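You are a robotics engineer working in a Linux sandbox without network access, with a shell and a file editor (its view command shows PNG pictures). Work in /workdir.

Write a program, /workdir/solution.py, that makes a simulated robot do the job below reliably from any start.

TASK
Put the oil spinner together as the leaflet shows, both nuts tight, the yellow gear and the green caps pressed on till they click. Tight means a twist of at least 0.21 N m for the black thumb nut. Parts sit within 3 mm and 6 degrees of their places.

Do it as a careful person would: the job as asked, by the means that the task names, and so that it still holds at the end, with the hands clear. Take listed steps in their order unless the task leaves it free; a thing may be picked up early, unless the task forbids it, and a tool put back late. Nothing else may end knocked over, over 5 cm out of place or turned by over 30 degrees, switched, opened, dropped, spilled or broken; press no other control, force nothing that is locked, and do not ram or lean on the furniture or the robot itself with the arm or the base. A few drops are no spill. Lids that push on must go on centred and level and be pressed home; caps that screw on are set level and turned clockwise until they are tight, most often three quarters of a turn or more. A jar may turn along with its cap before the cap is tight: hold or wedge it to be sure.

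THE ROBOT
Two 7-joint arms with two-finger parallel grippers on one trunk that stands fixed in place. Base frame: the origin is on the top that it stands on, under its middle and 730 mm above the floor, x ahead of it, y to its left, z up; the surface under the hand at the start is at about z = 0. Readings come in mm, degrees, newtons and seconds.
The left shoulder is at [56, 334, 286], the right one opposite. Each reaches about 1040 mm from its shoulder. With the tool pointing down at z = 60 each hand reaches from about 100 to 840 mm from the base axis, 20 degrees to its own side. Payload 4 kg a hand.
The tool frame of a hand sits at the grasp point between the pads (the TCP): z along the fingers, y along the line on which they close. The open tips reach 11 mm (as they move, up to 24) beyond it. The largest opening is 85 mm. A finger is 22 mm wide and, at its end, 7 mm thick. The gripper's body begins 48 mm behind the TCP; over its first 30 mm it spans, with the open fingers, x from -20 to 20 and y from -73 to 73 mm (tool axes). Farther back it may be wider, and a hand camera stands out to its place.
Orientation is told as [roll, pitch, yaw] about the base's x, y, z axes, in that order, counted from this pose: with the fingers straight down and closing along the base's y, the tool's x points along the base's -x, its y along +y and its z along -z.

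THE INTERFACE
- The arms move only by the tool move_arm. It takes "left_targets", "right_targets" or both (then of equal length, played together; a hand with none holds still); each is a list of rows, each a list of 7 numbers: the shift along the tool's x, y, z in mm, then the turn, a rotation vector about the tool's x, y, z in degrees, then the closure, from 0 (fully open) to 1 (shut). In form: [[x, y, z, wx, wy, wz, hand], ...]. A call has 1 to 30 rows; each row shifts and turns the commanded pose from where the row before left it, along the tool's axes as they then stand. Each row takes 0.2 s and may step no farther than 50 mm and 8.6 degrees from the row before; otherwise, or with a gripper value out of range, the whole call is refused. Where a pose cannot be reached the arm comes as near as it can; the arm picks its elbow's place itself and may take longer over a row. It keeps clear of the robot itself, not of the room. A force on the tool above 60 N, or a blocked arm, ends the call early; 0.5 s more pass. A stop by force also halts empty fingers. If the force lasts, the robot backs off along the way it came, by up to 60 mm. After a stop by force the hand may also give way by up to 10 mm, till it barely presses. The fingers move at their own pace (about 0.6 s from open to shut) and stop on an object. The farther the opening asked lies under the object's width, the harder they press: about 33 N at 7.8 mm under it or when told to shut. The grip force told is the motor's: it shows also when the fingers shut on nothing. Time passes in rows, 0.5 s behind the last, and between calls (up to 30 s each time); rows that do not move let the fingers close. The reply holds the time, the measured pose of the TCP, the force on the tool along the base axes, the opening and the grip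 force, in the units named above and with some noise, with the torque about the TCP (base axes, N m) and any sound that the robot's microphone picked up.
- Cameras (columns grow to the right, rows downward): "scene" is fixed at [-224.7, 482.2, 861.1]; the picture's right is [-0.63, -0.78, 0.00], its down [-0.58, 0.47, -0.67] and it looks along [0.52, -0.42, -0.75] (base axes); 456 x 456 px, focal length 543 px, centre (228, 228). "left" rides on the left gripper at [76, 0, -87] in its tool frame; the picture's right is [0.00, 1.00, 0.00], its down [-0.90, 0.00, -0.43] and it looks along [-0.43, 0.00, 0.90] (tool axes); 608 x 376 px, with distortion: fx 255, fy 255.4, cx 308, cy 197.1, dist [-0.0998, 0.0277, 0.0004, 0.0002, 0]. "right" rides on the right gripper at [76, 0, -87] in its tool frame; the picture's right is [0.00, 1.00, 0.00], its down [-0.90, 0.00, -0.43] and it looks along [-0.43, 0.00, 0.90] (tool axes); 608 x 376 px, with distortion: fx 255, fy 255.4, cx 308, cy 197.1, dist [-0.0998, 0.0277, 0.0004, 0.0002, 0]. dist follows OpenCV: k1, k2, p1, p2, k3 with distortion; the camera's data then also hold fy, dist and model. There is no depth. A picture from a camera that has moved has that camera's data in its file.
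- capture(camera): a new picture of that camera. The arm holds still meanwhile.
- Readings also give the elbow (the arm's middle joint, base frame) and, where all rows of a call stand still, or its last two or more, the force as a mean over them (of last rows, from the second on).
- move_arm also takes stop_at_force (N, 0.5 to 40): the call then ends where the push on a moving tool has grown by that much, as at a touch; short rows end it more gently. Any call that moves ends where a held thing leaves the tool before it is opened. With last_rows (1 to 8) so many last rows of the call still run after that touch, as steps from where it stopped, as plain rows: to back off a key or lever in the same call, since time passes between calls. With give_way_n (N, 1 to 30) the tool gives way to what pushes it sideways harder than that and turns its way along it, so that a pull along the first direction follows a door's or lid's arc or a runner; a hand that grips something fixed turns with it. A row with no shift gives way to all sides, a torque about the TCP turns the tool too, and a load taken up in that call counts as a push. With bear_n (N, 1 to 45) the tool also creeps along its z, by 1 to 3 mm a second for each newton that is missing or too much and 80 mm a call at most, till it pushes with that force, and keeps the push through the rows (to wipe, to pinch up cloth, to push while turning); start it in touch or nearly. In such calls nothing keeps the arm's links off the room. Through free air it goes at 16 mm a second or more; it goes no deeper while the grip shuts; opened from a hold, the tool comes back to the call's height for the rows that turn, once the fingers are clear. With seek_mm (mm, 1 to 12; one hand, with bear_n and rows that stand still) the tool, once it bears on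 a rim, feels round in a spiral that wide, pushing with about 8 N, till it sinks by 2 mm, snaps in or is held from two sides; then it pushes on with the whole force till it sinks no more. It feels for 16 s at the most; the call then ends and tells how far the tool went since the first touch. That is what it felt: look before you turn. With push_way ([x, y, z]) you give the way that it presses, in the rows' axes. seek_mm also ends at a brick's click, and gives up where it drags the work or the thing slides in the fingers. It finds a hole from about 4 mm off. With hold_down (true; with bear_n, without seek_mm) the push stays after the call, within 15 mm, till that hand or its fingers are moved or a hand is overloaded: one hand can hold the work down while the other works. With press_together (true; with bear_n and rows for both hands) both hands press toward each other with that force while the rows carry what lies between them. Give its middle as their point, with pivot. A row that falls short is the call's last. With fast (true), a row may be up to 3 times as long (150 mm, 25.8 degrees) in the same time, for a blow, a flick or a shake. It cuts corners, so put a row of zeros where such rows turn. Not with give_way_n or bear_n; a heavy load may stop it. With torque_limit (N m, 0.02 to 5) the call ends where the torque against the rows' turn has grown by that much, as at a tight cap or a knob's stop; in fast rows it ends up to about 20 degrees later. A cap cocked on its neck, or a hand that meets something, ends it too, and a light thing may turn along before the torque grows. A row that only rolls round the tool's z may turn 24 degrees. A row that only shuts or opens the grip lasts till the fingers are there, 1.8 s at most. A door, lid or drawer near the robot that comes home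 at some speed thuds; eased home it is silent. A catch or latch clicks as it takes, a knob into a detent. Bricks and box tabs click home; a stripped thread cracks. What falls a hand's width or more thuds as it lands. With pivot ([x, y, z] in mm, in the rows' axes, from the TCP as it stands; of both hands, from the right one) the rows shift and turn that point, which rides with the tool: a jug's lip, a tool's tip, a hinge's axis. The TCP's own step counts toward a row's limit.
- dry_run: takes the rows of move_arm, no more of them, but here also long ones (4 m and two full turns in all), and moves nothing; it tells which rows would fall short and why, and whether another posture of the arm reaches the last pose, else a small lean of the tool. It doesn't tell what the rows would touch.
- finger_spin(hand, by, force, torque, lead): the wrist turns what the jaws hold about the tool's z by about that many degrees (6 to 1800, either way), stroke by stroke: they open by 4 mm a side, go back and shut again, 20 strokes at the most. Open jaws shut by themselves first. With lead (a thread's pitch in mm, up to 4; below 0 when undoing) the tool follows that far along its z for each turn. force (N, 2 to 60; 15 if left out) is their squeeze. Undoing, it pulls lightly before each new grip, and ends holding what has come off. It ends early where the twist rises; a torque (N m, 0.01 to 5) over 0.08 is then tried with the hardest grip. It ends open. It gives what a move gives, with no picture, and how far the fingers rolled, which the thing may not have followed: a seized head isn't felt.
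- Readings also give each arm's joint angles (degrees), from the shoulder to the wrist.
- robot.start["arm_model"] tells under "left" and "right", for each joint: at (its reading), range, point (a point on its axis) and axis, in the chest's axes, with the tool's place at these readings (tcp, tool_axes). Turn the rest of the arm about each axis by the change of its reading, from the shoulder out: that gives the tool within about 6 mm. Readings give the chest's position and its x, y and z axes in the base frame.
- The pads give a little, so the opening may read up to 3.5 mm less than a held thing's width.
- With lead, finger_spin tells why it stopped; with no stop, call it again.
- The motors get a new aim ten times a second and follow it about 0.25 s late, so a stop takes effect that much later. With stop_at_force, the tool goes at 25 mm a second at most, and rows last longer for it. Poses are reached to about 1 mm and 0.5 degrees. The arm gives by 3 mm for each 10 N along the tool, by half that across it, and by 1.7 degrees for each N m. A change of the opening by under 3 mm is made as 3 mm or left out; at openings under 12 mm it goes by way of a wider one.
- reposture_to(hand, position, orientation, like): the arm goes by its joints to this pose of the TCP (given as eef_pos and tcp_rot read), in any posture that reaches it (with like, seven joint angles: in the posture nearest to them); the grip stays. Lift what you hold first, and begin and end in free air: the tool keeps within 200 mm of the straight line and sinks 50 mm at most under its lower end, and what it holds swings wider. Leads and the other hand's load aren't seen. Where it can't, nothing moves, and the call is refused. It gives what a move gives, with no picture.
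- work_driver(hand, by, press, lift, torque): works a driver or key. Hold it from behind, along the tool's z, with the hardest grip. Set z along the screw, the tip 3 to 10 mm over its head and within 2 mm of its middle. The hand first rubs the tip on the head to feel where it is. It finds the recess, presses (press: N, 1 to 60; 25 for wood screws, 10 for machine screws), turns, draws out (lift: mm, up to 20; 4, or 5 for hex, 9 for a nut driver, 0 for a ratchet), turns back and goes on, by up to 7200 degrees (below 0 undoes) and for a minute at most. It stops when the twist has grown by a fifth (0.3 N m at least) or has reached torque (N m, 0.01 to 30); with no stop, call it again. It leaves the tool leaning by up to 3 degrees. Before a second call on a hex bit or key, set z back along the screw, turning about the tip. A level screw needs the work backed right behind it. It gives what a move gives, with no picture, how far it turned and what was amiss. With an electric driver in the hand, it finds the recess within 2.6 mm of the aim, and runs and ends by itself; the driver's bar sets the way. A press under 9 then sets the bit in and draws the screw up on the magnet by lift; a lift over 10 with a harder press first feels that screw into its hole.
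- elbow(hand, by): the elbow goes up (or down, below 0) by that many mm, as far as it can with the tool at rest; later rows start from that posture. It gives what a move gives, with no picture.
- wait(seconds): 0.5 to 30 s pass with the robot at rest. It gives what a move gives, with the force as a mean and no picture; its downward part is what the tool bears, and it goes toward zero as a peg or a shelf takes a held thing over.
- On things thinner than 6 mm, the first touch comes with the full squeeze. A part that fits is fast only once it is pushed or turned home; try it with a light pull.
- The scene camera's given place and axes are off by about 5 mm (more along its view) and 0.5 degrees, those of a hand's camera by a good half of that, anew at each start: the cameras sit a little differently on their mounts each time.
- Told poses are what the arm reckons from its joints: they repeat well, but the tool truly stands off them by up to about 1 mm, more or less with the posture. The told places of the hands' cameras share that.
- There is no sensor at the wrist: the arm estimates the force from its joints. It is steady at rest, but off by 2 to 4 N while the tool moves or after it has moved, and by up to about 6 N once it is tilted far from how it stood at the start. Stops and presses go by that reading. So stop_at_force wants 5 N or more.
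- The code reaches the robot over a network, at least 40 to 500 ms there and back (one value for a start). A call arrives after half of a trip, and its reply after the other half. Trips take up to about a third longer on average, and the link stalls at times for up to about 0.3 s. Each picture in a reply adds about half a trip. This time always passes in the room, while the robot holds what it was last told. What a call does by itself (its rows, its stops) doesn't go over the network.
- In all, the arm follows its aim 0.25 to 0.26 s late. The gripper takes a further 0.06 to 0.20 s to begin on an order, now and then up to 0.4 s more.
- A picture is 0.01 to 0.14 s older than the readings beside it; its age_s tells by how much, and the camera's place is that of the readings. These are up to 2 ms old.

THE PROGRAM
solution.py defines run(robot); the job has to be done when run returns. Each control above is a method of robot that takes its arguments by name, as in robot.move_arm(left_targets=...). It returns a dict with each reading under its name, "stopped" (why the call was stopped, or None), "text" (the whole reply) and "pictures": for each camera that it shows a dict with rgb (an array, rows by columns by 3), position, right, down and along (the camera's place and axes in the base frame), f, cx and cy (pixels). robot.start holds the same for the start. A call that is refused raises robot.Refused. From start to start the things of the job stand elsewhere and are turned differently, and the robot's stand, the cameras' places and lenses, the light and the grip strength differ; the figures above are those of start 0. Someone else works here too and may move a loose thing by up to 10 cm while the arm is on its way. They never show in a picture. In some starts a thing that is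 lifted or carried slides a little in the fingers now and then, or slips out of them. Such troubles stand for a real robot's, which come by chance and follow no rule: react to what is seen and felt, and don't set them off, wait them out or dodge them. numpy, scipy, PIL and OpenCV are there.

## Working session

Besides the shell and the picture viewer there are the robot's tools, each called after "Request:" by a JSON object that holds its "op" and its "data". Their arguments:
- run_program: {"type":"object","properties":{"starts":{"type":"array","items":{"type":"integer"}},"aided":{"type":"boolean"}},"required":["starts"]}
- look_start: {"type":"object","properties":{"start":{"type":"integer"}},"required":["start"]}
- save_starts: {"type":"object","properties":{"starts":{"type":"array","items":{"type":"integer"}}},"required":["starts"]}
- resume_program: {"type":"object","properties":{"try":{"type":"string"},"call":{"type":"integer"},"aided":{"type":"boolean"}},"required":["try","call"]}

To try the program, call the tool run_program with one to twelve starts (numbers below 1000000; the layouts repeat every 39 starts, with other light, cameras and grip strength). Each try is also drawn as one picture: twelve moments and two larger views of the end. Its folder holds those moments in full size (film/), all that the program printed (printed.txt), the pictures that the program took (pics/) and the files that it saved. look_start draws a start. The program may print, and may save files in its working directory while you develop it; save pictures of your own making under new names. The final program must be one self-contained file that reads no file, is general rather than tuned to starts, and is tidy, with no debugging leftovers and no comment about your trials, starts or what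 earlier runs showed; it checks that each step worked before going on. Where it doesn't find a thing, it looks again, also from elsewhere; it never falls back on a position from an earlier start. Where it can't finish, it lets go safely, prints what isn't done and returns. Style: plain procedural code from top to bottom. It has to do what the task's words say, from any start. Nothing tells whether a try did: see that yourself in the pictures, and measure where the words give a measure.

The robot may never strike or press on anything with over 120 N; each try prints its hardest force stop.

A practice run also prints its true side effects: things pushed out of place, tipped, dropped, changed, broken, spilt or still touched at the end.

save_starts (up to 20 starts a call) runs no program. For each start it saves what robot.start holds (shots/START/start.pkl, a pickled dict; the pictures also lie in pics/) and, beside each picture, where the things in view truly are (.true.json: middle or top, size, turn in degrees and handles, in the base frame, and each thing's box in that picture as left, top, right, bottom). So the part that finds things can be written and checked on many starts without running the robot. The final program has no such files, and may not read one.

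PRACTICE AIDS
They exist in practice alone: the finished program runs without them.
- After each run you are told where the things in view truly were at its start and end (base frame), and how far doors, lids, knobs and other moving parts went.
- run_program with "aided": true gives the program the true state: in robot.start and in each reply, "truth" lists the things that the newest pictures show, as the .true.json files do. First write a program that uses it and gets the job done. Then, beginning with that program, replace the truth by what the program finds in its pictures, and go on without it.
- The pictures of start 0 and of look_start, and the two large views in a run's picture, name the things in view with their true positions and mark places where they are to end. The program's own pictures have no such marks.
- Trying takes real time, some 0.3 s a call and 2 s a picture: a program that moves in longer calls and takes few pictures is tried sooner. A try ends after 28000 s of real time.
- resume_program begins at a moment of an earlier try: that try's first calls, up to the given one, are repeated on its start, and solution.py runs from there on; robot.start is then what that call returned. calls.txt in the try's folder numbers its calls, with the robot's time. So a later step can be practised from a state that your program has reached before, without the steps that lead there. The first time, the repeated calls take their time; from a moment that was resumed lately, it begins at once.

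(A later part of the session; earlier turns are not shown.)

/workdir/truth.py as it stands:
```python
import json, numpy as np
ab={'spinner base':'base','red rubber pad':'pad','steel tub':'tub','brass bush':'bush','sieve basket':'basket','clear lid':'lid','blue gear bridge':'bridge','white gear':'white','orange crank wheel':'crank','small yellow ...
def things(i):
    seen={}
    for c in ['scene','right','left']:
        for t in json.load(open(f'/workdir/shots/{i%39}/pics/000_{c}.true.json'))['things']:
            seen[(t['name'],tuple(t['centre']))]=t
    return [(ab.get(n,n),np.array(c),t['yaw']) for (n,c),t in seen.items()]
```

Request:
{"op": "run_program", "data": {"starts": [21,22,23,24,25,26,27,29], "aided": true}}

```text
start 21: the program ran to its end; ended at 1702 s after 780 calls; force stops 0; side effects: none; picture: runs/029_start21/film.png
truly, at the start (base frame, mm): spinner base middle [258.0, 253.0, 77.0], turned -92.0 degrees; red rubber pad middle [67.0, 168.0, 5.0], turned -10.0 degrees; steel tub middle [141.0, 518.0, 37.0], turned 161.0 degrees; brass bush middle [382.0, 24.0, 5.0], turned -151.0 degrees; sieve basket middle [337.0, 480.0, 50.0], turned -101.0 degrees; clear lid middle [421.0, -98.0, 13.0], turned -97.0 degrees; blue gear bridge middle [354.0, 192.0, 19.0], turned -90.0 degrees; white gear middle [135.0, 87.0, 6.0], turned -48.0 degrees; orange crank wheel middle [220.0, -155.0, 23.0], turned 8.0 degrees; small yellow gear middle [280.0, -11.0, 12.0], turned -179.0 degrees; black thumb nut middle [435.0, 268.0, 8.0], turned 141.0 degrees; black thumb nut middle [427.0, 359.0, 8.0], turned -50.0 degrees; green axle cap middle [123.0, -54.0, 9.0], turned -120.0 degrees; green axle cap middle [173.0, -29.0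, 9.0], turned 178.0 degrees; leaflet middle [584.0, 210.0, 133.0], turned -90.0 degrees; pink fried cracker middle [296.0, -280.0, 38.0], turned -90.0 degrees
truly, at the end (base frame, mm): spinner base middle [258.0, 253.0, 77.0], turned -92.0 degrees; steel tub middle [260.0, 282.0, 61.0], turned 55.0 degrees; sieve basket middle [260.0, 282.0, 100.0], turned -149.0 degrees; clear lid middle [260.0, 283.0, 105.0], turned -55.0 degrees; blue gear bridge middle [258.0, 254.0, 141.0], turned -92.0 degrees; white gear middle [258.0, 253.0, 140.0], turned -36.0 degrees; orange crank wheel middle [257.0, 203.0, 157.0], turned -93.0 degrees; small yellow gear middle [260.0, 282.0, 147.0], turned 164.0 degrees; black thumb nut middle [263.0, 374.0, 142.0], turned -70.0 degrees; black thumb nut middle [253.0, 132.0, 142.0], turned 73.0 degrees; green axle cap middle [258.0, 253.0, 156.0], turned 104.0 degrees; green axle cap middle [256.0, 203.0, 156.0], turned 172.0 degrees

start 22: the program did not end by itself; ended at 117 s after 64 calls; force stops 0; side effects: none; picture: runs/029_start22/film.png
truly, at the start (base frame, mm): spinner base middle [302.0, 209.0, 77.0], turned -92.0 degrees; red rubber pad middle [135.0, -134.0, 5.0], turned -96.0 degrees; steel tub middle [139.0, 478.0, 37.0], turned 75.0 degrees; brass bush middle [124.0, 179.0, 5.0], turned 33.0 degrees; sieve basket middle [338.0, 504.0, 50.0], turned -105.0 degrees; clear lid middle [502.0, -105.0, 13.0], turned 2.0 degrees; blue gear bridge middle [416.0, 211.0, 19.0], turned 81.0 degrees; white gear middle [180.0, 169.0, 6.0], turned 122.0 degrees; orange crank wheel middle [96.0, 56.0, 23.0], turned 89.0 degrees; small yellow gear middle [394.0, -21.0, 12.0], turned -79.0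 degrees; black thumb nut middle [305.0, 391.0, 8.0], turned -174.0 degrees; black thumb nut middle [138.0, 251.0, 8.0], turned -51.0 degrees; green axle cap middle [338.0, 24.0, 9.0], turned -108.0 degrees; green axle cap middle [261.0, -6.0, 9.0], turned 147.0 degrees; pink fried cracker middle [346.0, -280.0, 38.0], turned -90.0 degrees; yellow fried cracker middle [290.0, -280.0, 38.0], turned -90.0 degrees
truly, at the end (base frame, mm): spinner base middle [302.0, 209.0, 77.0], turned -92.0 degrees; red rubber pad middle [135.0, -134.0, 5.0], turned -96.0 degrees; steel tub middle [139.0, 478.0, 37.0], turned 75.0 degrees; brass bush middle [124.0, 179.0, 5.0], turned 33.0 degrees; sieve basket middle [338.0, 504.0, 50.0], turned -105.0 degrees; clear lid middle [502.0, -105.0, 13.0], turned 2.0 degrees; blue gear bridge middle [416.0, 211.0, 19.0], turned 81.0 degrees; white gear middle [180.0, 169.0, 6.0], turned 122.0 degrees; orange crank wheel middle [96.0, 56.0, 23.0], turned 89.0 degrees; small yellow gear middle [394.0, -21.0, 12.0], turned -79.0 degrees; black thumb nut middle [305.0, 391.0, 8.0], turned -174.0 degrees; black thumb nut middle [138.0, 251.0, 8.0], turned -51.0 degrees; green axle cap middle [338.0, 24.0, 9.0], turned -108.0 degrees; green axle cap middle [261.0, -6.0, 9.0], turned 147.0 degrees; black fried cracker middle [290.0, -680.0, 38.0], turned -90.0 degrees; cooling stand middle [290.0, -680.0, 17.0], turned -90.0 degrees

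start 23: the program ran to its end; ended at 1501 s after 694 calls; force stops 0; side effects: none; picture: runs/029_start23/film.png
truly, at the start (base frame, mm): spinner base middle [245.0, 211.0, 77.0], turned -90.0 degrees; red rubber pad middle [94.0, 233.0, 5.0], turned 107.0 degrees; steel tub middle [70.0, 543.0, 37.0], turned -174.0 degrees; brass bush middle [305.0, -141.0, 5.0], turned 94.0 degrees; sieve basket middle [349.0, 522.0, 50.0], turned 169.0 degrees; clear lid middle [476.0, -98.0, 13.0], turned 81.0 degrees; blue gear bridge middle [345.0, 179.0, 19.0], turned -90.0 degrees; white gear middle [352.0, -57.0, 6.0], turned -94.0 degrees; orange crank wheel middle [78.0, 87.0, 23.0], turned 94.0 degrees; small yellow gear middle [252.0, 27.0, 12.0], turned -137.0 degrees; black thumb nut middle [410.0, 266.0, 8.0], turned 124.0 degrees; black thumb nut middle [354.0, 370.0, 8.0], turned 175.0 degrees; green axle cap middle [200.0, 16.0, 9.0], turned 94.0 degrees; green axle cap middle [401.0, 208.0, 9.0], turned 133.0 degrees; leaflet middle [584.0, 210.0, 133.0], turned -90.0 degrees; long cream divider middle [458.0, -280.0, 27.0], turned -90.0 degrees
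truly, at the end (base frame, mm): spinner base middle [245.0, 211.0, 77.0], turned -90.0 degrees; steel tub middle [245.0, 239.0, 61.0], turned 170.0 degrees; sieve basket middle [245.0, 240.0, 100.0], turned 109.0 degrees; clear lid middle [244.0, 240.0, 105.0], turned 126.0 degrees; blue gear bridge middle [244.0, 211.0, 141.0], turned -90.0 degrees; white gear middle [245.0, 210.0, 140.0], turned -124.0 degrees; orange crank wheel middle [84.0, 46.0, 23.0], turned 152.0 degrees; small yellow gear middle [245.0, 240.0, 147.0], turned -120.0 degrees; black thumb nut middle [245.0, 90.0, 142.0], turned 79.0 degrees; black thumb nut middle [245.0, 332.0, 142.0], turned 145.0 degrees; green axle cap middle [200.0, 16.0, 9.0], turned 94.0 degrees; green axle cap middle [401.0, 208.0, 9.0], turned 133.0 degrees

start 24: the program ran to its end; ended at 3456 s after 1834 calls; force stops 0; side effects: none; picture: runs/029_start24/film.png
truly, at the start (base frame, mm): spinner base middle [290.0, 209.0, 77.0], turned -95.0 degrees; red rubber pad middle [108.0, -112.0, 5.0], turned -99.0 degrees; steel tub middle [266.0, 476.0, 37.0], turned -60.0 degrees; brass bush middle [362.0, -131.0, 5.0], turned -11.0 degrees; sieve basket middle [497.0, 539.0, 50.0], turned 74.0 degrees; clear lid middle [523.0, -120.0, 13.0], turned 66.0 degrees; blue gear bridge middle [393.0, 152.0, 19.0], turned -92.0 degrees; white gear middle [276.0, -22.0, 6.0], turned 129.0 degrees; orange crank wheel middle [201.0, -50.0, 23.0], turned -97.0 degrees; small yellow gear middle [394.0, -62.0, 12.0], turned 101.0 degrees; black thumb nut middle [119.0, 188.0, 8.0], turned 105.0 degrees; black thumb nut middle [465.0, 292.0, 8.0], turned 156.0 degrees; green axle cap middle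 [464.0, 431.0, 9.0], turned -20.0 degrees; green axle cap middle [471.0, 246.0, 9.0], turned 24.0 degrees; leaflet middle [610.0, 206.0, 133.0], turned -90.0 degrees
truly, at the end (base frame, mm): spinner base middle [290.0, 209.0, 77.0], turned -95.0 degrees; red rubber pad middle [108.0, -112.0, 5.0], turned -99.0 degrees; steel tub middle [266.0, 476.0, 37.0], turned -60.0 degrees; brass bush middle [362.0, -131.0, 5.0], turned -11.0 degrees; sieve basket middle [497.0, 539.0, 50.0], turned 74.0 degrees; clear lid middle [523.0, -120.0, 13.0], turned 66.0 degrees; blue gear bridge middle [393.0, 152.0, 19.0], turned -92.0 degrees; white gear middle [276.0, -22.0, 6.0], turned 129.0 degrees; orange crank wheel middle [201.0, -50.0, 23.0], turned -97.0 degrees; small yellow gear middle [394.0, -62.0, 12.0], turned 101.0 degrees; black thumb nut middle [119.0, 188.0, 8.0], turned 105.0 degrees; black thumb nut middle [465.0, 292.0, 8.0], turned 156.0 degrees; green axle cap middle [464.0, 431.0, 9.0], turned -20.0 degrees; green axle cap middle [471.0, 246.0, 9.0], turned 24.0 degrees

start 25: the program ran to its end; ended at 2356 s after 1223 calls; force stops 0; side effects: none; picture: runs/029_start25/film.png
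truly, at the start (base frame, mm): spinner base middle [174.0, 39.0, 77.0], turned 76.0 degrees; red rubber pad middle [475.0, -63.0, 5.0], turned -27.0 degrees; steel tub middle [215.0, 358.0, 37.0], turned -86.0 degrees; brass bush middle [361.0, -407.0, 5.0], turned 114.0 degrees; sieve basket middle [463.0, 364.0, 50.0], turned 158.0 degrees; clear lid middle [437.0, -274.0, 13.0], turned -89.0 degrees; blue gear bridge middle [405.0, 11.0, 19.0], turned -90.0 degrees; white gear middle [199.0, -151.0, 6.0], turned 22.0 degrees; orange crank wheel middle [232.0, -291.0, 23.0], turned 22.0 degrees; small yellow gear middle [309.0, 41.0, 12.0], turned 51.0 degrees; black thumb nut middle [336.0, 153.0, 8.0], turned -109.0 degrees; black thumb nut middle [335.0, 256.0, 8.0], turned -6.0 degrees; green axle cap middle [470.0, -128.0, 9.0], turned 15.0 degrees; green axle cap middle [279.0, -160.0, 9.0], turned 150.0 degrees; leaflet middle [634.0, 10.0, 133.0], turned -90.0 degrees; long cream divider middle [508.0, -480.0, 27.0], turned -90.0 degrees
truly, at the end (base frame, mm): spinner base middle [174.0, 39.0, 77.0], turned 76.0 degrees; steel tub middle [182.0, 70.0, 79.0], turned -83.0 degrees; brass bush middle [361.0, -407.0, 5.0], turned 114.0 degrees; sieve basket middle [463.0, 364.0, 50.0], turned 158.0 degrees; clear lid middle [437.0, -274.0, 13.0], turned -89.0 degrees; blue gear bridge middle [405.0, 11.0, 19.0], turned -90.0 degrees; white gear middle [199.0, -151.0, 6.0], turned 22.0 degrees; orange crank wheel middle [232.0, -291.0, 23.0], turned 22.0 degrees; small yellow gear middle [309.0, 41.0, 12.0], turned 51.0 degrees; black thumb nut middle [336.0, 153.0, 8.0], turned -109.0 degrees; black thumb nut middle [335.0, 256.0, 8.0], turned -6.0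 degrees; green axle cap middle [470.0, -128.0, 9.0], turned 15.0 degrees; green axle cap middle [279.0, -160.0, 9.0], turned 150.0 degrees

start 26: the program ran to its end; ended at 1618 s after 712 calls; force stops 0; side effects: none; picture: runs/029_start26/film.png
truly, at the start (base frame, mm): spinner base middle [309.0, 199.0, 77.0], turned -87.0 degrees; red rubber pad middle [129.0, 50.0, 5.0], turned -94.0 degrees; steel tub middle [188.0, 496.0, 37.0], turned -1.0 degrees; sieve basket middle [509.0, 563.0, 50.0], turned 126.0 degrees; clear lid middle [379.0, -51.0, 13.0], turned -93.0 degrees; blue gear bridge middle [425.0, 182.0, 19.0], turned -86.0 degrees; white gear middle [198.0, 58.0, 6.0], turned -37.0 degrees; orange crank wheel middle [230.0, -130.0, 23.0], turned 84.0 degrees; small yellow gear middle [318.0, -163.0, 12.0], turned -107.0 degrees; black thumb nut middle [358.0, 408.0, 8.0], turned -54.0 degrees; black thumb nut middle [504.0, 344.0, 8.0], turned 163.0 degrees; green axle cap middle [202.0, 120.0, 9.0], turned -36.0 degrees; green axle cap middle [271.0, 1.0, 9.0], turned 158.0 degrees; leaflet middle [634.0, 210.0, 133.0], turned -90.0 degrees; pink fried cracker middle [346.0, -280.0, 38.0], turned -90.0 degrees; yellow fried cracker middle [290.0, -280.0, 38.0], turned -90.0 degrees
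truly, at the end (base frame, mm): spinner base middle [309.0, 199.0, 77.0], turned -87.0 degrees; steel tub middle [307.0, 228.0, 61.0], turned -162.0 degrees; sieve basket middle [308.0, 229.0, 100.0], turned 76.0 degrees; clear lid middle [308.0, 228.0, 105.0], turned -76.0 degrees; blue gear bridge middle [310.0, 199.0, 141.0], turned -87.0 degrees; white gear middle [310.0, 198.0, 140.0], turned -64.0 degrees; orange crank wheel middle [313.0, 148.0, 157.0], turned -81.0 degrees; small yellow gear middle [308.0, 229.0, 147.0], turned -118.0 degrees; black thumb nut middle [316.0, 79.0, 142.0], turned -154.0 degrees; black thumb nut middle [302.0, 320.0, 142.0], turned -8.0 degrees; green axle cap middle [310.0, 198.0, 156.0], turned -18.0 degrees; green axle cap middle [313.0, 148.0, 156.0], turned 147.0 degrees

start 27: the program ran to its end; ended at 1729 s after 835 calls; force stops 0; side effects: none; picture: runs/029_start27/film.png
truly, at the start (base frame, mm): spinner base middle [300.0, 108.0, 77.0], turned -89.0 degrees; red rubber pad middle [163.0, 95.0, 5.0], turned -68.0 degrees; steel tub middle [198.0, 435.0, 37.0], turned -82.0 degrees; brass bush middle [236.0, -212.0, 5.0], turned -172.0 degrees; sieve basket middle [395.0, 410.0, 50.0], turned 9.0 degrees; clear lid middle [489.0, -178.0, 13.0], turned -85.0 degrees; blue gear bridge middle [400.0, 112.0, 19.0], turned -91.0 degrees; white gear middle [91.0, -159.0, 6.0], turned 118.0 degrees; orange crank wheel middle [287.0, -113.0, 23.0], turned -51.0 degrees; small yellow gear middle [176.0, -80.0, 12.0], turned 101.0 degrees; black thumb nut middle [356.0, 292.0, 8.0], turned -97.0 degrees; green axle cap middle [410.0, 275.0, 9.0], turned 67.0 degrees; green axle cap middle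 [470.0, 57.0, 9.0], turned -44.0 degrees; leaflet middle [616.0, 145.0, 133.0], turned -93.0 degrees; short brown divider middle [432.0, -380.0, 27.0], turned -90.0 degrees; long cream divider middle [470.0, -380.0, 27.0], turned -90.0 degrees
truly, at the end (base frame, mm): spinner base middle [300.0, 108.0, 77.0], turned -89.0 degrees; steel tub middle [300.0, 137.0, 61.0], turned -95.0 degrees; sieve basket middle [300.0, 137.0, 100.0], turned -54.0 degrees; clear lid middle [299.0, 136.0, 105.0], turned -84.0 degrees; blue gear bridge middle [300.0, 107.0, 141.0], turned -89.0 degrees; white gear middle [300.0, 106.0, 140.0], turned 117.0 degrees; orange crank wheel middle [301.0, 56.0, 157.0], turned -89.0 degrees; small yellow gear middle [300.0, 137.0, 147.0], turned 134.0 degrees; black thumb nut middle [298.0, 229.0, 142.0], turned 55.0 degrees; black thumb nut middle [301.0, -13.0, 142.0], turned -176.0 degrees; green axle cap middle [301.0, 56.0, 156.0], turned -16.0 degrees; green axle cap middle [300.0, 106.0, 156.0], turned 61.0 degrees

start 29: the program ran to its end; ended at 1506 s after 608 calls; force stops 0; side effects: none; picture: runs/029_start29/film.png
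truly, at the start (base frame, mm): spinner base middle [176.0, 90.0, 77.0], turned -97.0 degrees; red rubber pad middle [133.0, -142.0, 5.0], turned -151.0 degrees; steel tub middle [249.0, 484.0, 37.0], turned 94.0 degrees; brass bush middle [248.0, -160.0, 5.0], turned -12.0 degrees; sieve basket middle [455.0, 457.0, 50.0], turned -9.0 degrees; clear lid middle [538.0, -200.0, 13.0], turned 86.0 degrees; blue gear bridge middle [405.0, 111.0, 19.0], turned -90.0 degrees; white gear middle [461.0, 64.0, 6.0], turned 179.0 degrees; orange crank wheel middle [343.0, -156.0, 23.0], turned -7.0 degrees; small yellow gear middle [299.0, 88.0, 12.0], turned -17.0 degrees; black thumb nut middle [354.0, 55.0, 8.0], turned -145.0 degrees; black thumb nut middle [312.0, 193.0, 8.0], turned -118.0 degrees; green axle cap middle [336.0, 143.0, 9.0], turned -46.0 degrees; green axle cap middle [364.0, 306.0, 9.0], turned 99.0 degrees; leaflet middle [617.0, 119.0, 133.0], turned -86.0 degrees; long cream divider middle [508.0, -380.0, 27.0], turned -90.0 degrees
truly, at the end (base frame, mm): spinner base middle [176.0, 90.0, 77.0], turned -97.0 degrees; steel tub middle [179.0, 119.0, 61.0], turned -5.0 degrees; sieve basket middle [180.0, 119.0, 100.0], turned -82.0 degrees; clear lid middle [180.0, 119.0, 105.0], turned 136.0 degrees; blue gear bridge middle [176.0, 91.0, 141.0], turned -97.0 degrees; white gear middle [176.0, 91.0, 140.0], turned 81.0 degrees; orange crank wheel middle [170.0, 41.0, 157.0], turned -98.0 degrees; small yellow gear middle [180.0, 119.0, 147.0], turned 51.0 degrees; black thumb nut middle [192.0, 210.0, 142.0], turned -120.0 degrees; black thumb nut middle [161.0, -30.0, 142.0], turned -154.0 degrees; green axle cap middle [170.0, 41.0, 156.0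], turned -44.0 degrees; green axle cap middle [176.0, 90.0, 156.0], turned 102.0 degrees
```

```bash
cd /workdir && python3 rep.py 029 | cut -c1-180 | awk '/=====/{n=0} {n++; if(n<45) print}'; cat runs/029_start22/printed.txt | tail -20; tail -5 runs/029_start22/calls.txt; tail -5 runs/029_start22/log.txt
```

```text
===== 029_start21
   4 LOCATE tub 0.35 [143.0, 512.0, 0.0] 0 [([141.0, 518.0], 0.0, 161.0, 0)] [0.11, 0.1]
   15 ## LIES tub 3 lean 0 sup 0.66 ev 111 col -1.00 [142.0, 517.0, -0.0] [([141.0, 518.0], 0.0, 161.0, 0)]
   35 hold tub:l8/t10 true [2.7, -1.2, 1.1] 1 used [0.0, 0.0, 0.0] sup 0.6
   208 ## The oil spinner is together.
   pad:r2 tub:l8/t10 tub:l0 bus:r4 bas:l1 lid:r3 bri:r8 nut:l3 nut:l1 yel:l0 whi:r1 cra:l5 cap:l4/t10 cap:l2 cap:l1
===== 029_start22
   
===== 029_start23
   4 LOCATE tub 0.36 [72.0, 531.0, -0.0] 0 [([70.0, 543.0], 0.0, -174.0, 0)] [0.1, 0.09]
   13 LOCATE cap 0.38 [398.0, 210.0, -0.0] 0 [([401.0, 208.0], 0.0, 133.0, 0)] [0.15, 0.06]
   19 hold pad:r4/t10 true [0.6, 0.1, 0.3] 0 used [-1.6, 0.0, 2.7] sup 0.65
   41 hold tub:l6/t10 true [6.2, 1.8, 7.9] 3 used [1.0, -0.2, 7.7] sup 0.49
   50 hold tub:l0 true [2.7, 1.9, 1.4] 1 used [0.0, 0.0, 0.0] sup 0.51
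   52 hold tub:l0 true [2.7, 2.1, 0.3] 0 used [0.0, 0.0, 0.0] sup 0.53
   79 hold bas:l1 true [1.0, 0.1, 0.3] 1 used [-0.2, -0.2, 4.7] sup 0.75
   185 ## crank wheel: the crank wheel is not where it was
   186 LOCATE crank 0.75 [84.0, 47.0, -0.0] 152 [([84.0, 46.0], 0.0, 152.0, 0)] [0.06, 0.06]
   187 ## LIES crank 3 lean 0 sup 0.76 ev 136 col 0.94 [84.0, 47.0, -0.0] [([84.0, 46.0], 0.0, 152.0, 0)]
   189 ## crank wheel: no hand can take the crank wheel
   191 ## crank wheel: no hand can take the crank wheel
   193 ## crank wheel: no hand can take the crank wheel
   195 ## crank wheel: no hand can take the crank wheel
   197 ## crank wheel: no hand can take the crank wheel
   199 ## crank wheel: no hand can take the crank wheel
   201 ## crank wheel: no hand can take the crank wheel
   202 ## Not put on: crank wheel, green cap, green cap
   pad:r4/t10 pad:r0 tub:l6/t10 tub:l0 bus:r1 bas:l1 lid:r1 bri:r13 nut:l1 nut:l1 yel:l9/t20 yel:l2 whi:l0 cra:r5/t10 cra:r0
===== 029_start24
   3 LOCATE basket 0.21 [628.0, -0.0, -0.0] 0 [([497.0, 539.0], 0.0, 74.0, 0)] [0.1, 0.09]
   4 LOCATE tub 0.11 [606.0, -2.0, 0.0] 0 [([266.0, 476.0], 0.0, -60.0, 0)] [0.09, 0.08]
   9 LOCATE yellow 0.38 [396.0, -65.0, 0.0] 0 [([394.0, -62.0], 0.0, 101.0, 0)] [0.21, 0.14]
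   11 LOCATE nut 0.35 [114.0, 189.0, 0.0] 0 [([119.0, 188.0], 0.0, 105.0, 0)] [0.08, 0.07]
   13 LOCATE cap 0.18 [474.0, -267.0, -0.0] 0 [([471.0, 246.0], 0.0, 24.0, 0)] [0.06, 0.06]
   14 LOCATE basket 0.11 [592.0, -318.0, 0.0] 0 [([497.0, 539.0], 0.0, 74.0, 0)] [0.09, 0.09]
   15 ## LIES basket 3 lean 90 sup 0.23 ev -78 col -1.00 [604.0, -322.0, 56.0] [([497.0, 539.0], 0.0, 74.0, 0)]
   16 LOCATE basket 0.10 [578.0, -382.0, 0.0] 0 [([497.0, 539.0], 0.0, 74.0, 0)] [0.1, 0.08]
   17 ## LIES basket 3 lean 90 sup 0.33 ev -43 col -1.00 [586.0, -389.0, 56.0] [([497.0, 539.0], 0.0, 74.0, 0)]
   18 ## LIES basket 3 lean 90 sup 0.29 ev -61 col -1.00 [584.0, -571.0, 55.0] [([497.0, 539.0], 0.0, 74.0, 0)]
   19 ## LIES basket 3 lean 90 sup 0.29 ev -54 col -1.00 [481.0, -305.0, 55.0] [([497.0, 539.0], 0.0, 74.0, 0)]
   20 ## LIES basket 3 lean 136 sup 0.21 ev -83 col -1.00 [538.0, -96.0, 84.0] [([497.0, 539.0], 0.0, 74.0, 0)]
   21 ## red pad: the sieve basket cannot be found
   25 LOCATE basket 0.10 [578.0, -384.0, 0.0] 0 [([497.0, 539.0], 0.0, 74.0, 0)] [0.09, 0.08]
   26 LOCATE tub 0.09 [554.0, -394.0, 0.0] 0 [([266.0, 476.0], 0.0, -60.0, 0)] [0.09, 0.08]
   35 LOCATE cap 0.17 [475.0, -260.0, -0.0] 0 [([471.0, 246.0], 0.0, 24.0, 0)] [0.16, 0.06]
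   36 LOCATE basket 0.38 [515.0, -158.0, 10.0] 0 [([497.0, 539.0], 0.0, 74.0, 0)] [0.11, 0.08]
   37 ## LIES basket 3 lean 136 sup 0.20 ev -87 col -1.00 [516.0, -161.0, 84.0] [([497.0, 539.0], 0.0, 74.0, 0)]
   38 ## LIES basket 2 lean 136 sup 0.28 ev -39 col -1.00 [586.0, -395.0, 75.0] [([497.0, 539.0], 0.0, 74.0, 0)]
   39 LOCATE basket 0.10 [578.0, -380.0, 0.0] 0 [([497.0, 539.0], 0.0, 74.0, 0)] [0.09, 0.09]
   40 ## LIES basket 3 lean 136 sup 0.25 ev -66 col -1.00 [569.0, -374.0, 75.0] [([497.0, 539.0], 0.0, 74.0, 0)]
   41 ## LIES basket 3 lean 90 sup 0.33 ev -46 col -1.00 [537.0, -570.0, 55.0] [([497.0, 539.0], 0.0, 74.0, 0)]
   42 ## LIES basket 3 lean 136 sup 0.24 ev -73 col -1.00 [548.0, 15.0, 75.0] [([497.0, 539.0], 0.0, 74.0, 0)]
   43 ## LIES basket 3 lean 136 sup 0.20 ev -82 col -1.00 [521.0, -99.0, 85.0] [([497.0, 539.0], 0.0, 74.0, 0)]
   44 ## red pad: the sieve basket cannot be found
   45 LOCATE base 0.39 [286.0, 199.0, -0.0] -95 [([290.0, 209.0], 0.0, -95.0, 0)] [0.09, 0.07]
   48 LOCATE basket 0.12 [561.0, -574.0, -0.0] 0 [([497.0, 539.0], 0.0, 74.0, 0)] [0.09, 0.09]
   49 LOCATE tub 0.09 [560.0, -564.0, 0.0] 0 [([266.0, 476.0], 0.0, -60.0, 0)] [0.08, 0.08]
   56 LOCATE nut 0.33 [114.0, 189.0, 0.0] 0 [([119.0, 188.0], 0.0, 105.0, 0)] [0.08, 0.07]
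   58 LOCATE cap 0.19 [473.0, -266.0, 0.0] 0 [([471.0, 246.0], 0.0, 24.0, 0)] [0.07, 0.06]
   59 LOCATE basket 0.21 [522.0, -178.0, 10.0] 0 [([497.0, 539.0], 0.0, 74.0, 0)] [0.09, 0.08]
   60 ## LIES basket 3 lean 136 sup 0.19 ev -89 col -1.00 [505.0, -184.0, 85.0] [([497.0, 539.0], 0.0, 74.0, 0)]
   61 LOCATE basket 0.10 [578.0, -384.0, 0.0] 0 [([497.0, 539.0], 0.0, 74.0, 0)] [0.09, 0.08]
   62 ## LIES basket 3 lean 90 sup 0.32 ev -48 col -1.00 [586.0, -388.0, 56.0] [([497.0, 539.0], 0.0, 74.0, 0)]
   63 ## LIES basket 3 lean 136 sup 0.25 ev -69 col -1.00 [571.0, -570.0, 75.0] [([497.0, 539.0], 0.0, 74.0, 0)]
   64 ## LIES basket 3 lean 90 sup 0.32 ev -41 col -1.00 [480.0, -304.0, 56.0] [([497.0, 539.0], 0.0, 74.0, 0)]
   65 ## LIES basket 3 lean 136 sup 0.21 ev -83 col -1.00 [548.0, -96.0, 85.0] [([497.0, 539.0], 0.0, 74.0, 0)]
   66 ## red pad: the sieve basket cannot be found
   67 LOCATE base 0.35 [286.0, 195.0, -0.0] -95 [([290.0, 209.0], 0.0, -95.0, 0)] [0.08, 0.07]
   70 LOCATE basket 0.11 [562.0, -574.0, -0.0] 0 [([497.0, 539.0], 0.0, 74.0, 0)] [0.09, 0.09]
   71 LOCATE tub 0.09 [536.0, 26.0, 0.0] 0 [([266.0, 476.0], 0.0, -60.0, 0)] [0.09, 0.08]
   78 LOCATE nut 0.33 [114.0, 189.0, 0.0] 0 [([119.0, 188.0], 0.0, 105.0, 0)] [0.11, 0.07]
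   80 LOCATE cap 0.17 [474.0, -266.0, -0.0] 0 [([471.0, 246.0], 0.0, 24.0, 0)] [0.16, 0.06]
===== 029_start25
   30 ## steel tub: the steel tub is not where it was
   31 LOCATE tub 0.57 [235.0, 408.0, -0.0] 0 [([234.0, 409.0], 0.0, -86.0, 0)] [0.17, 0.11]
   32 ## LIES tub 2 lean 0 sup 0.65 ev 72 col -1.00 [234.0, 410.0, -0.0] [([234.0, 409.0], 0.0, -86.0, 0)]
   46 ## steel tub: the steel tub has slipped from the fingers
   48 INSPECT left [([174.0, 40.3], -103.57, 0.47)]
   49 HOME tub False 0.0 [(0.28, [-0.2, 0.3, 1.8]), (0.32, [-0.0, 1.3, 5.8]), (0.35, [-0.1, 0.2, 13.9])] col 0.63 [([182.0, 70.0], 4.0, -83.0, 28)]
   50 LOCATE tub 0.09 [370.0, -190.0, 0.0] 0 [([182.0, 70.0], 4.0, -83.0, 28)] [0.08, 0.08]
   51 LOCATE tub 0.17 [466.0, 352.0, 3.0] 0 [([182.0, 70.0], 4.0, -83.0, 28)] [0.12, 0.1]
   52 ## LIES tub 3 lean 0 sup 0.23 ev -103 col -1.00 [465.0, 347.0, 3.0] [([182.0, 70.0], 4.0, -83.0, 28)]
   53 ## LIES tub 3 lean 35 sup 0.23 ev -72 col -1.00 [430.0, -249.0, 52.0] [([182.0, 70.0], 4.0, -83.0, 28)]
   54 ## LIES tub 3 lean 0 sup 0.19 ev -151 col -1.00 [557.0, 193.0, 0.0] [([182.0, 70.0], 4.0, -83.0, 28)]
   55 ## LIES tub 3 lean 0 sup 0.20 ev -149 col -1.00 [558.0, -151.0, 0.0] [([182.0, 70.0], 4.0, -83.0, 28)]
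   56 ## steel tub: the steel tub cannot be found
   57 INSPECT right [([173.6, 40.0], -103.61, 0.46)]
   58 HOME tub False 0.0 [(0.27, [0.0, 0.3, 2.6]), (0.31, [0.1, 1.1, 6.0]), (0.34, [-0.5, 0.0, 13.9])] col 0.77 [([182.0, 70.0], 4.0, -83.0, 28)]
   59 LOCATE tub 0.19 [521.0, 129.0, -0.0] 0 [([182.0, 70.0], 4.0, -83.0, 28)] [0.13, 0.12]
   60 ## LIES tub 3 lean 36 sup 0.27 ev -56 col -1.00 [516.0, 135.0, 41.0] [([182.0, 70.0], 4.0, -83.0, 28)]
   61 ## LIES tub 3 lean 0 sup 0.23 ev -106 col -1.00 [502.0, 57.0, -0.0] [([182.0, 70.0], 4.0, -83.0, 28)]
   62 ## LIES tub 3 lean 0 sup 0.12 ev -160 col -1.00 [381.0, -180.0, 0.0] [([182.0, 70.0], 4.0, -83.0, 28)]
   63 ## LIES tub 3 lean 0 sup 0.23 ev -93 col -1.00 [185.0, 83.0, 24.0] [([182.0, 70.0], 4.0, -83.0, 28)]
   64 LOCATE tub 0.17 [460.0, 352.0, 3.0] 0 [([182.0, 70.0], 4.0, -83.0, 28)] [0.12, 0.1]
   65 ## LIES tub 3 lean 0 sup 0.23 ev -111 col -1.00 [467.0, 345.0, 3.0] [([182.0, 70.0], 4.0, -83.0, 28)]
   66 ## LIES tub 3 lean 0 sup 0.13 ev -145 col -1.00 [422.0, -255.0, 10.0] [([182.0, 70.0], 4.0, -83.0, 28)]
   67 ## LIES tub 3 lean 0 sup 0.24 ev -92 col -1.00 [188.0, 81.0, 24.0] [([182.0, 70.0], 4.0, -83.0, 28)]
   68 ## LIES tub 3 lean 0 sup 0.19 ev -158 col -1.00 [576.0, 184.0, 0.0] [([182.0, 70.0], 4.0, -83.0, 28)]
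   69 ## steel tub: the steel tub cannot be found
   70 INSPECT left [([173.8, 40.3], -103.51, 0.46)]
   71 HOME tub True 36.9 [(0.28, [0.2, -0.3, 0.8]), (0.33, [-0.3, 2.0, 6.5]), (0.37, [0.0, 1.5, 12.9])] col 0.59 [([182.0, 70.0], 4.0, -83.0, 28)]
   74 ## steel tub: the steel tub is not where it was
   75 INSPECT left [([174.1, 40.1], -103.55, 0.46)]
   76 HOME tub False 36.9 [(0.28, [-0.3, 0.1, 1.3]), (0.32, [-0.1, 1.2, 5.4]), (0.35, [0.1, 0.2, 13.5])] col 0.62 [([182.0, 70.0], 4.0, -83.0, 28)]
   77 LOCATE tub 0.13 [435.0, 333.0, 3.0] 0 [([182.0, 70.0], 4.0, -83.0, 28)] [0.12, 0.11]
   78 ## LIES tub 3 lean 0 sup 0.24 ev -98 col -1.00 [428.0, 327.0, 3.0] [([182.0, 70.0], 4.0, -83.0, 28)]
   79 ## LIES tub 3 lean 36 sup 0.25 ev -72 col -1.00 [498.0, 117.0, 44.0] [([182.0, 70.0], 4.0, -83.0, 28)]
   80 ## LIES tub 3 lean 0 sup 0.14 ev -149 col -1.00 [394.0, -194.0, 0.0] [([182.0, 70.0], 4.0, -83.0, 28)]
   81 LOCATE tub 0.17 [464.0, 352.0, 3.0] 0 [([182.0, 70.0], 4.0, -83.0, 28)] [0.1, 0.1]
   82 ## LIES tub 3 lean 0 sup 0.22 ev -110 col -1.00 [472.0, 345.0, 3.0] [([182.0, 70.0], 4.0, -83.0, 28)]
   83 ## LIES tub 3 lean 0 sup 0.19 ev -153 col -1.00 [573.0, 185.0, 0.0] [([182.0, 70.0], 4.0, -83.0, 28)]
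   84 ## LIES tub 3 lean 0 sup 0.20 ev -108 col -1.00 [188.0, 109.0, 14.0] [([182.0, 70.0], 4.0, -83.0, 28)]
   85 ## LIES tub 3 lean 0 sup 0.16 ev -147 col -1.00 [433.0, -260.0, 10.0] [([182.0, 70.0], 4.0, -83.0, 28)]
   86 ## steel tub: the steel tub cannot be found
   87 INSPECT right [([173.6, 40.1], -103.59, 0.49)]
   88 HOME tub False 36.9 [(0.26, [-0.0, 0.2, 1.9]), (0.31, [0.2, 1.1, 6.0]), (0.34, [-0.3, 0.5, 12.6])] col 0.78 [([182.0, 70.0], 4.0, -83.0, 28)]
===== 029_start26
   15 ## red pad: the gear bridge is not where it was
   16 LOCATE bridge 0.84 [472.0, 164.0, -0.0] -85 [([471.0, 163.0], 0.0, -85.0, 0)] [0.21, 0.18]
   17 ## LIES bridge 3 lean 0 sup 0.68 ev 167 col 0.96 [472.0, 164.0, -0.0] [([471.0, 163.0], 0.0, -85.0, 0)]
   24 hold pad:l4/t8 true [0.0, 0.4, 0.7] 0 used [-1.8, 0.1, 2.6] sup 0.56
   26 hold pad:l4/t8 true [2.6, 0.0, -2.6] 1 used [0.0, 0.0, 0.0] sup 0.63
   93 ## LIES bridge 3 lean 0 sup 0.68 ev 159 col 0.95 [445.0, 154.0, 0.0] [([445.0, 154.0], 0.0, 89.0, 0)]
   206 ## The oil spinner is together.
   bri:l2 pad:l4/t8 tub:l0 bus:r1 bas:l0 lid:l0 bri:l6 bri:l1 nut:l7/t10 nut:l0 nut:l0 yel:l0 whi:l0 cra:l0 cap:r2 cap:r2
===== 029_start27
   41 ## steel tub: the steel tub is not where it was
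   42 LOCATE tub 0.78 [205.0, 488.0, 0.0] 0 [([202.0, 491.0], 0.0, -83.0, 0)] [0.17, 0.13]
   43 ## LIES tub 3 lean 0 sup 0.56 ev 65 col -1.00 [203.0, 491.0, 0.0] [([202.0, 491.0], 0.0, -83.0, 0)]
   151 hold yel:r1 true [-0.4, 0.5, -2.1] 0 used [-1.3, 0.1, -3.2] sup 0.54
   165 white 654 t1457 follow/travel l [176.5, -188.3, 55.9] op 24.7 0.1 z=30.8 ['stopped in row 4 (left hand): the held thing left the tool; the commanded pose is now the measured
   166 ## white gear: the left hand did not arrive (stopped in row 4 (left hand): the held thing left the tool; the commanded pose is now the measured one)
   168 LOCATE white 0.94 [131.0, -174.0, -0.0] 0 [([131.0, -172.0], 0.0, 102.0, 0)] [0.15, 0.12]
   169 ## LIES white 3 lean 0 sup 0.69 ev 66 col 1.00 [131.0, -173.0, -0.0] [([131.0, -172.0], 0.0, 102.0, 0)]
   223 ## The oil spinner is together.
   bri:l4 pad:r0 tub:r1 tub:l1 bus:l0 bas:l0 lid:l0 bri:l0 nut:r5/t10 nut:r0 nut:r3 yel:r1 whi:l1 whi:l1 cra:l0 cap:l3 cap:l1
===== 029_start29
   4 LOCATE tub 0.69 [256.0, 478.0, 0.0] 0 [([249.0, 484.0], 0.0, 94.0, 0)] [0.1, 0.1]
   12 LOCATE cap 0.42 [365.0, 306.0, -0.0] 0 [([364.0, 306.0], 0.0, 99.0, 0)] [0.41, 0.06]
   13 LOCATE cap 0.41 [335.0, 146.0, -0.0] 0 [([336.0, 143.0], 0.0, -46.0, 0)] [0.06, 0.06]
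   33 hold tub:l0 true [-1.4, 0.7, 3.2] 1 used [0.0, 0.0, 0.0] sup 0.48
   61 hold bas:l0 true [-0.6, -0.1, 4.5] 0 used [-0.5, 0.2, 5.1] sup 0.76
   170 INSPECT right [([175.9, 89.8], -97.44, 0.57), ([176.6, 90.7], -97.3, 0.5)]
   185 ## The oil spinner is together.
   pad:l4/t8 tub:l0 bus:l1 bas:l0 lid:r1 bri:r1 nut:r0 nut:r1 yel:r0 whi:r1 cra:r0 cap:r1 cap:r1
60 111.1 s move_arm
61 111.4 s capture
62 115.3 s move_arm
63 116.3 s move_arm
64 116.6 s capture
LOCATE basket 0.76 [338.0, 501.0, -0.0] 0 [([338.0, 504.0], 0.0, -105.0, 0)] [0.37, 0.24]
LOCATE tub 0.77 [144.0, 477.0, 0.0] 0 [([139.0, 478.0], 0.0, 75.0, 0)] [0.12, 0.09]
LOCATE pad 0.80 [136.0, -134.0, -0.0] 0 [([135.0, -134.0], 0.0, -96.0, 0)] [0.06, 0.06]
LOCATE crank 0.81 [97.0, 55.0, -0.0] 89 [([96.0, 56.0], 0.0, 89.0, 0)] [0.12, 0.1]
LOCATE white 0.85 [181.0, 169.0, -0.0] 0 [([180.0, 169.0], 0.0, 122.0, 0)] [0.22, 0.15]
```

```bash
cd /workdir && ls -la runs/029_start22/ | head -30; cat runs/029_start22/printed.txt; cat runs/029_start22/log.txt | cut -c1-150; free -g; nproc; dmesg 2>/dev/null | tail -5; df -h /workdir | tail -1; du -sh runs
```

```text
total 1396
drwxr-xr-x  4 agent agent    4096 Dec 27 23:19 .
drwxr-xr-x 78 agent agent    4096 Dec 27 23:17 ..
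-rw-r--r--  1 agent agent    1209 Jan  1  1970 calls.txt
drwxr-xr-x  2 agent agent    4096 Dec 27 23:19 film
-rw-r--r--  1 agent agent 1304550 Jan  1  1970 film.png
-rw-r--r--  1 agent agent     697 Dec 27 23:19 log.txt
drwxr-xr-x  2 agent agent    4096 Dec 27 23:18 pics
-rw-r--r--  1 agent agent       0 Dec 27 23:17 printed.txt
-rw-r--r--  1 agent agent   95239 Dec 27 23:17 solution.py
LOCATE base 0.76 [302.0, 209.0, -0.0] -92 [([302.0, 209.0], 0.0, -92.0, 0)] [0.11, 0.11]
LOCATE bridge 0.83 [416.0, 212.0, -0.0] 80 [([416.0, 211.0], 0.0, 81.0, 0)] [0.17, 0.17]
LOCATE lid 0.89 [499.0, -103.0, -0.0] 0 [([502.0, -105.0], 0.0, 2.0, 0)] [0.29, 0.15]
LOCATE basket 0.76 [338.0, 501.0, -0.0] 0 [([338.0, 504.0], 0.0, -105.0, 0)] [0.37, 0.24]
LOCATE tub 0.77 [144.0, 477.0, 0.0] 0 [([139.0, 478.0], 0.0, 75.0, 0)] [0.12, 0.09]
LOCATE pad 0.80 [136.0, -134.0, -0.0] 0 [([135.0, -134.0], 0.0, -96.0, 0)] [0.06, 0.06]
LOCATE crank 0.81 [97.0, 55.0, -0.0] 89 [([96.0, 56.0], 0.0, 89.0, 0)] [0.12, 0.1]
LOCATE white 0.85 [181.0, 169.0, -0.0] 0 [([180.0, 169.0], 0.0, 122.0, 0)] [0.22, 0.15]
               total        used        free      shared  buff/cache   available
Mem:               3           0           3           0           0           3
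Swap:              0           0           0
2
/dev/vda        252G  7.3G   74G   9% /
5.8G	runs
```

```bash
cd /workdir && cat off.py mont.py ed.py; sed -n 20,50p runs/029_start25/log.txt | cut -c1-260
```

```text
# offline harness
import glob,pickle,sys,types
import numpy as np, cv2
from mont import mont, lab
np.set_printoptions(suppress=True,precision=2,linewidth=170)
import os
for f in sorted(glob.glob('/workdir/src/p*.py'))+['/workdir/d_common.py']: exec(compile(open(f).read(),f,'exec'))
import truth as TR
def load(run):
    st=int(run.split('start')[-1]); things.clear()
    rb=types.SimpleNamespace(start=pickle.load(open(f'/workdir/shots/{st%39}/start.pkl','rb')))
    d_init(rb)
    S=pickle.load(open(f'{run}/shots.pkl','rb'))
    for s in S:
        state['reading']=s['r']; s['view']=make_view(s['hand'],s['pic'])
    return S
def truth_things(S):
    things.clear()
    for s in S:
        if s.get('truth'): d_truth(s['truth'])
    for t in things: t['true']=t['pose'].copy()
def overlay(view,group,c=None,w=70,sc=3):
    if c is None: c=project(view,carry(group[0]['pose'],[0,0,8.]))
    M=np.array([[sc,0,(w-c[0])*sc],[0,sc,(w-c[1])*sc]],float)
    im=cv2.warpAffine(view['rgb'][...,::-1].astype(np.uint8),M,(2*w*sc,2*w*sc),flags=cv2.INTER_CUBIC)
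    for t in group:
        s=scan_edges(view,t,3)
        if s:
            for p in s['pixels']: cv2.circle(im,tuple(np.round((M@[*p,1])*16).astype(int)),14,(0,255,0) if t['kind']!='cap' else (255,0,255),-1,cv2.LINE_AA,4)
    return im

def restore(s):
    things[:]=pickle.loads(pickle.dumps(s['things'])); state['reading']=s['r']
    for h in HANDS: state[h]['mount']=s['mounts'][h]
    state['held']=None
    for t in things:
        if 'in_hand' in t: t['hold']=dict(in_hand=t['in_hand'],width=GRIPS[t['kind']][0])
    if s['held']:
        state['held']=t=min((t for t in things if t['kind']==s['held'] and 'hold' in t and not t['step']),key=lambda t:0 if COUNT[t['kind']]==1 else -t['pose'][2,3]); t['pose']=held_pose(s['hand'])
def true_of(s,kind): return [(t['centre'],t['foot_top_z'],t['yaw'],t['tilt']) for t in s['truth'] if AB.get(t['name'])==kind]
def replay_survey(S):
    V=[s['view'] for s in S if s['tag']=='views_from' and not s['things']]
    things.clear()
    for n in range(2,len(V)+1): map_clutter(V[:n])
    return V
def map_image(V=[]):
    H=height_map(); im=cv2.applyColorMap(np.clip(H*0.9,0,255).astype(np.uint8),cv2.COLORMAP_JET); im[H==0]=255; im[H>800]=90
    for v in V:
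        i,j=cells(v['tool'][:3,3]); a,b=cells(eye_pose(v)[:3,3]); cv2.circle(im,(int(j),int(i)),6,(0,0,0),-1); cv2.line(im,(int(j),int(i)),(int(b),int(a)),(0,0,0),2)
    return im[::-1,::-1][60:,:]
def replay_to(S,s):
    V=replay_survey(S); restore(next(x for x in S if len(x['things'])>=14)); map_clutter(V); restore(s); return V
import pickle,sys,cv2,numpy as np
def mont(ims,cols,path='v/a.png',sc=1):
    h=max(i.shape[0] for i in ims); w=max(i.shape[1] for i in ims)
    ims=[np.pad(i,((0,h-i.shape[0]),(0,w-i.shape[1]),(0,0))) for i in ims]
    while len(ims)%cols: ims.append(np.zeros_like(ims[0]))
    a=np.vstack([np.hstack(ims[i:i+cols]) for i in range(0,len(ims),cols)])
    if sc!=1: a=cv2.resize(a,None,fx=sc,fy=sc,interpolation=cv2.INTER_CUBIC if sc>1 else cv2.INTER_AREA)
    cv2.imwrite(path,a)
def lab(im,s):
    im=np.ascontiguousarray(im); cv2.putText(im,str(s),(3,14),0,0.5,(0,255,255),1); return im
def sub(f,a,b,n=1):
    s=open(f).read(); assert s.count(a)>=1,(f,a); open(f,'w').write(s.replace(a,b) if n==0 else s.replace(a,b,n))
def cut(f,a,b,new):
    s=open(f).read(); i=s.index(a); j=s.index(b,i) if b else len(s); open(f,'w').write(s[:i]+new+s[j:])
p0,p1,p2,p3,p4,p5,p6=['/workdir/src/'+x for x in('p0_head.py','p1_arm.py','p2_see.py','p3_find.py','p4_plan.py','p5_hand.py','p6_run.py')]
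     true-believed pad [-0.4 -0.5  0.5] tilt 0
     seen-believed [(np.float64(0.56), [-0.5, -0.0, 0.9]), (np.float64(0.58), [-1.2, 0.1, 1.9]), (np.float64(0.31), [-0.1, -0.1, 9.4])] used [0. 0. 0.] col -1.00
     true-believed pad [-0.2  0.1 -0.1] tilt 0
     seen-believed [(np.float64(0.62), [-0.9, 0.0, 1.1]), (np.float64(0.63), [-1.6, 0.1, 2.1]), (np.float64(0.36), [-0.5, 0.0, 9.7])] used [0. 0. 0.] col -1.00
120 t236 lower/slide_on r [180.0, 68.7, 52.7] F [0.2, -0.7, 0.1] op 52.4 15.0 z=30.5 
121 t240 lower/slide_on r [180.0, 68.4, 36.3] F [0.1, -1.1, 1.1] op 52.4 14.8 z=14.1 ['stopped in row 14 (right hand): FORCE']
122 t241 set_fingers/let_go r [180.1, 68.5, 36.3] F [0.4, -0.4, 0.5] op 68.0 0.0 z=14.1 
   INSPECT right [([173.6, 40.5], -103.62, np.float64(0.6))]
   HOME pad True 14.0 [(np.float64(0.75), [-0.9, 0.6, -0.9]), (np.float64(0.75), [-0.9, 0.6, -0.3]), (np.float64(0.74), [-1.0, 0.6, 0.7])] col 1.00 [([180.0, 68.0], 14.0, -145.0, 0)]
== STEP tub
TAKE tub right cost 0.1 tilt 0 w 3 open 23.0
## steel tub: the steel tub is not where it was
LOCATE tub 0.57 [235.0, 408.0, -0.0] 0 [([234.0, 409.0], 0.0, -86.0, 0)] [0.17, 0.11]
## LIES tub 2 lean 0 sup 0.65 ev 72 col -1.00 [234.0, 410.0, -0.0] [([234.0, 409.0], 0.0, -86.0, 0)]
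== STEP tub
   INSPECT left [([174.1, 40.4], -103.55, np.float64(0.59))]
TAKE tub left cost 1.3 tilt 0 w 3 open 23.0
255 t484 lower/take l [300.8, 427.8, 80.7] F [0.6, 0.8, 0.6] op 22.8 0.1  
260 t489 set_fingers/take l [300.8, 427.9, 77.0] F [0.5, -1.0, 0.3] op 2.0 22.3  
     true-believed tub [ 0.9 -1.2  2.4] tilt 1
     seen-believed [(np.float64(0.58), [0.3, -0.2, 1.9]), (np.float64(0.49), [-1.0, -0.0, 3.8]), (np.float64(0.32), [0.4, -0.0, 7.2])] used [0. 0. 0.] col -1.00
     true-believed tub [ 0.4 -2.4  2.3] tilt 1
     seen-believed [(np.float64(0.57), [-0.1, -0.2, 0.3]), (np.float64(0.48), [-0.6, -0.0, 3.3]), (np.float64(0.28), [0.4, 0.1, 6.3])] used [0. 0. 0.] col -1.00
269 t506 lower/slide_on l [247.4, 88.2, 141.5] F [0.4, -0.9, -2.6] op 2.0 21.8 z=65.6 ['stopped in row 11 (left hand): FORCE']
270 t510 lower/slide_on l [247.6, 88.7, 125.2] F [1.3, 4.0, 4.1] op 4.1 23.6 z=50.3 ['stopped in row 17 (left hand): FORCE']
271 t516 slide_on/put_on l [246.5, 96.2, 114.4] F [-0.3, 2.2, 4.9] op 4.4 24.3 z=41.7 ['the left tool went since the first touch: [-1.2, 7.9, -10.8]', 'stopped in row 2 (left hand): it sank and bears again, or is held from two sides; the commanded pose is now 
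272 t520 lower/slide_on l [250.5, 97.0, 94.8] F [5.5, 3.7, 11.4] op 8.3 26.3 z=22.1 
## steel tub: the steel tub has slipped from the fingers
273 t522 set_fingers/let_go l [250.6, 98.2, 98.0] F [0.0, -0.1, 0.8] op 20.1 0.1 z=26.5 
   INSPECT left [([174.0, 40.3], -103.57, np.float64(0.47))]
   HOME tub False 0.0 [(np.float64(0.28), [-0.2, 0.3, 1.8]), (np.float64(0.32), [-0.0, 1.3, 5.8]), (np.float64(0.35), [-0.1, 0.2, 13.9])] col 0.63 [([182.0, 70.0], 4.0, -83.0, 28)]
```

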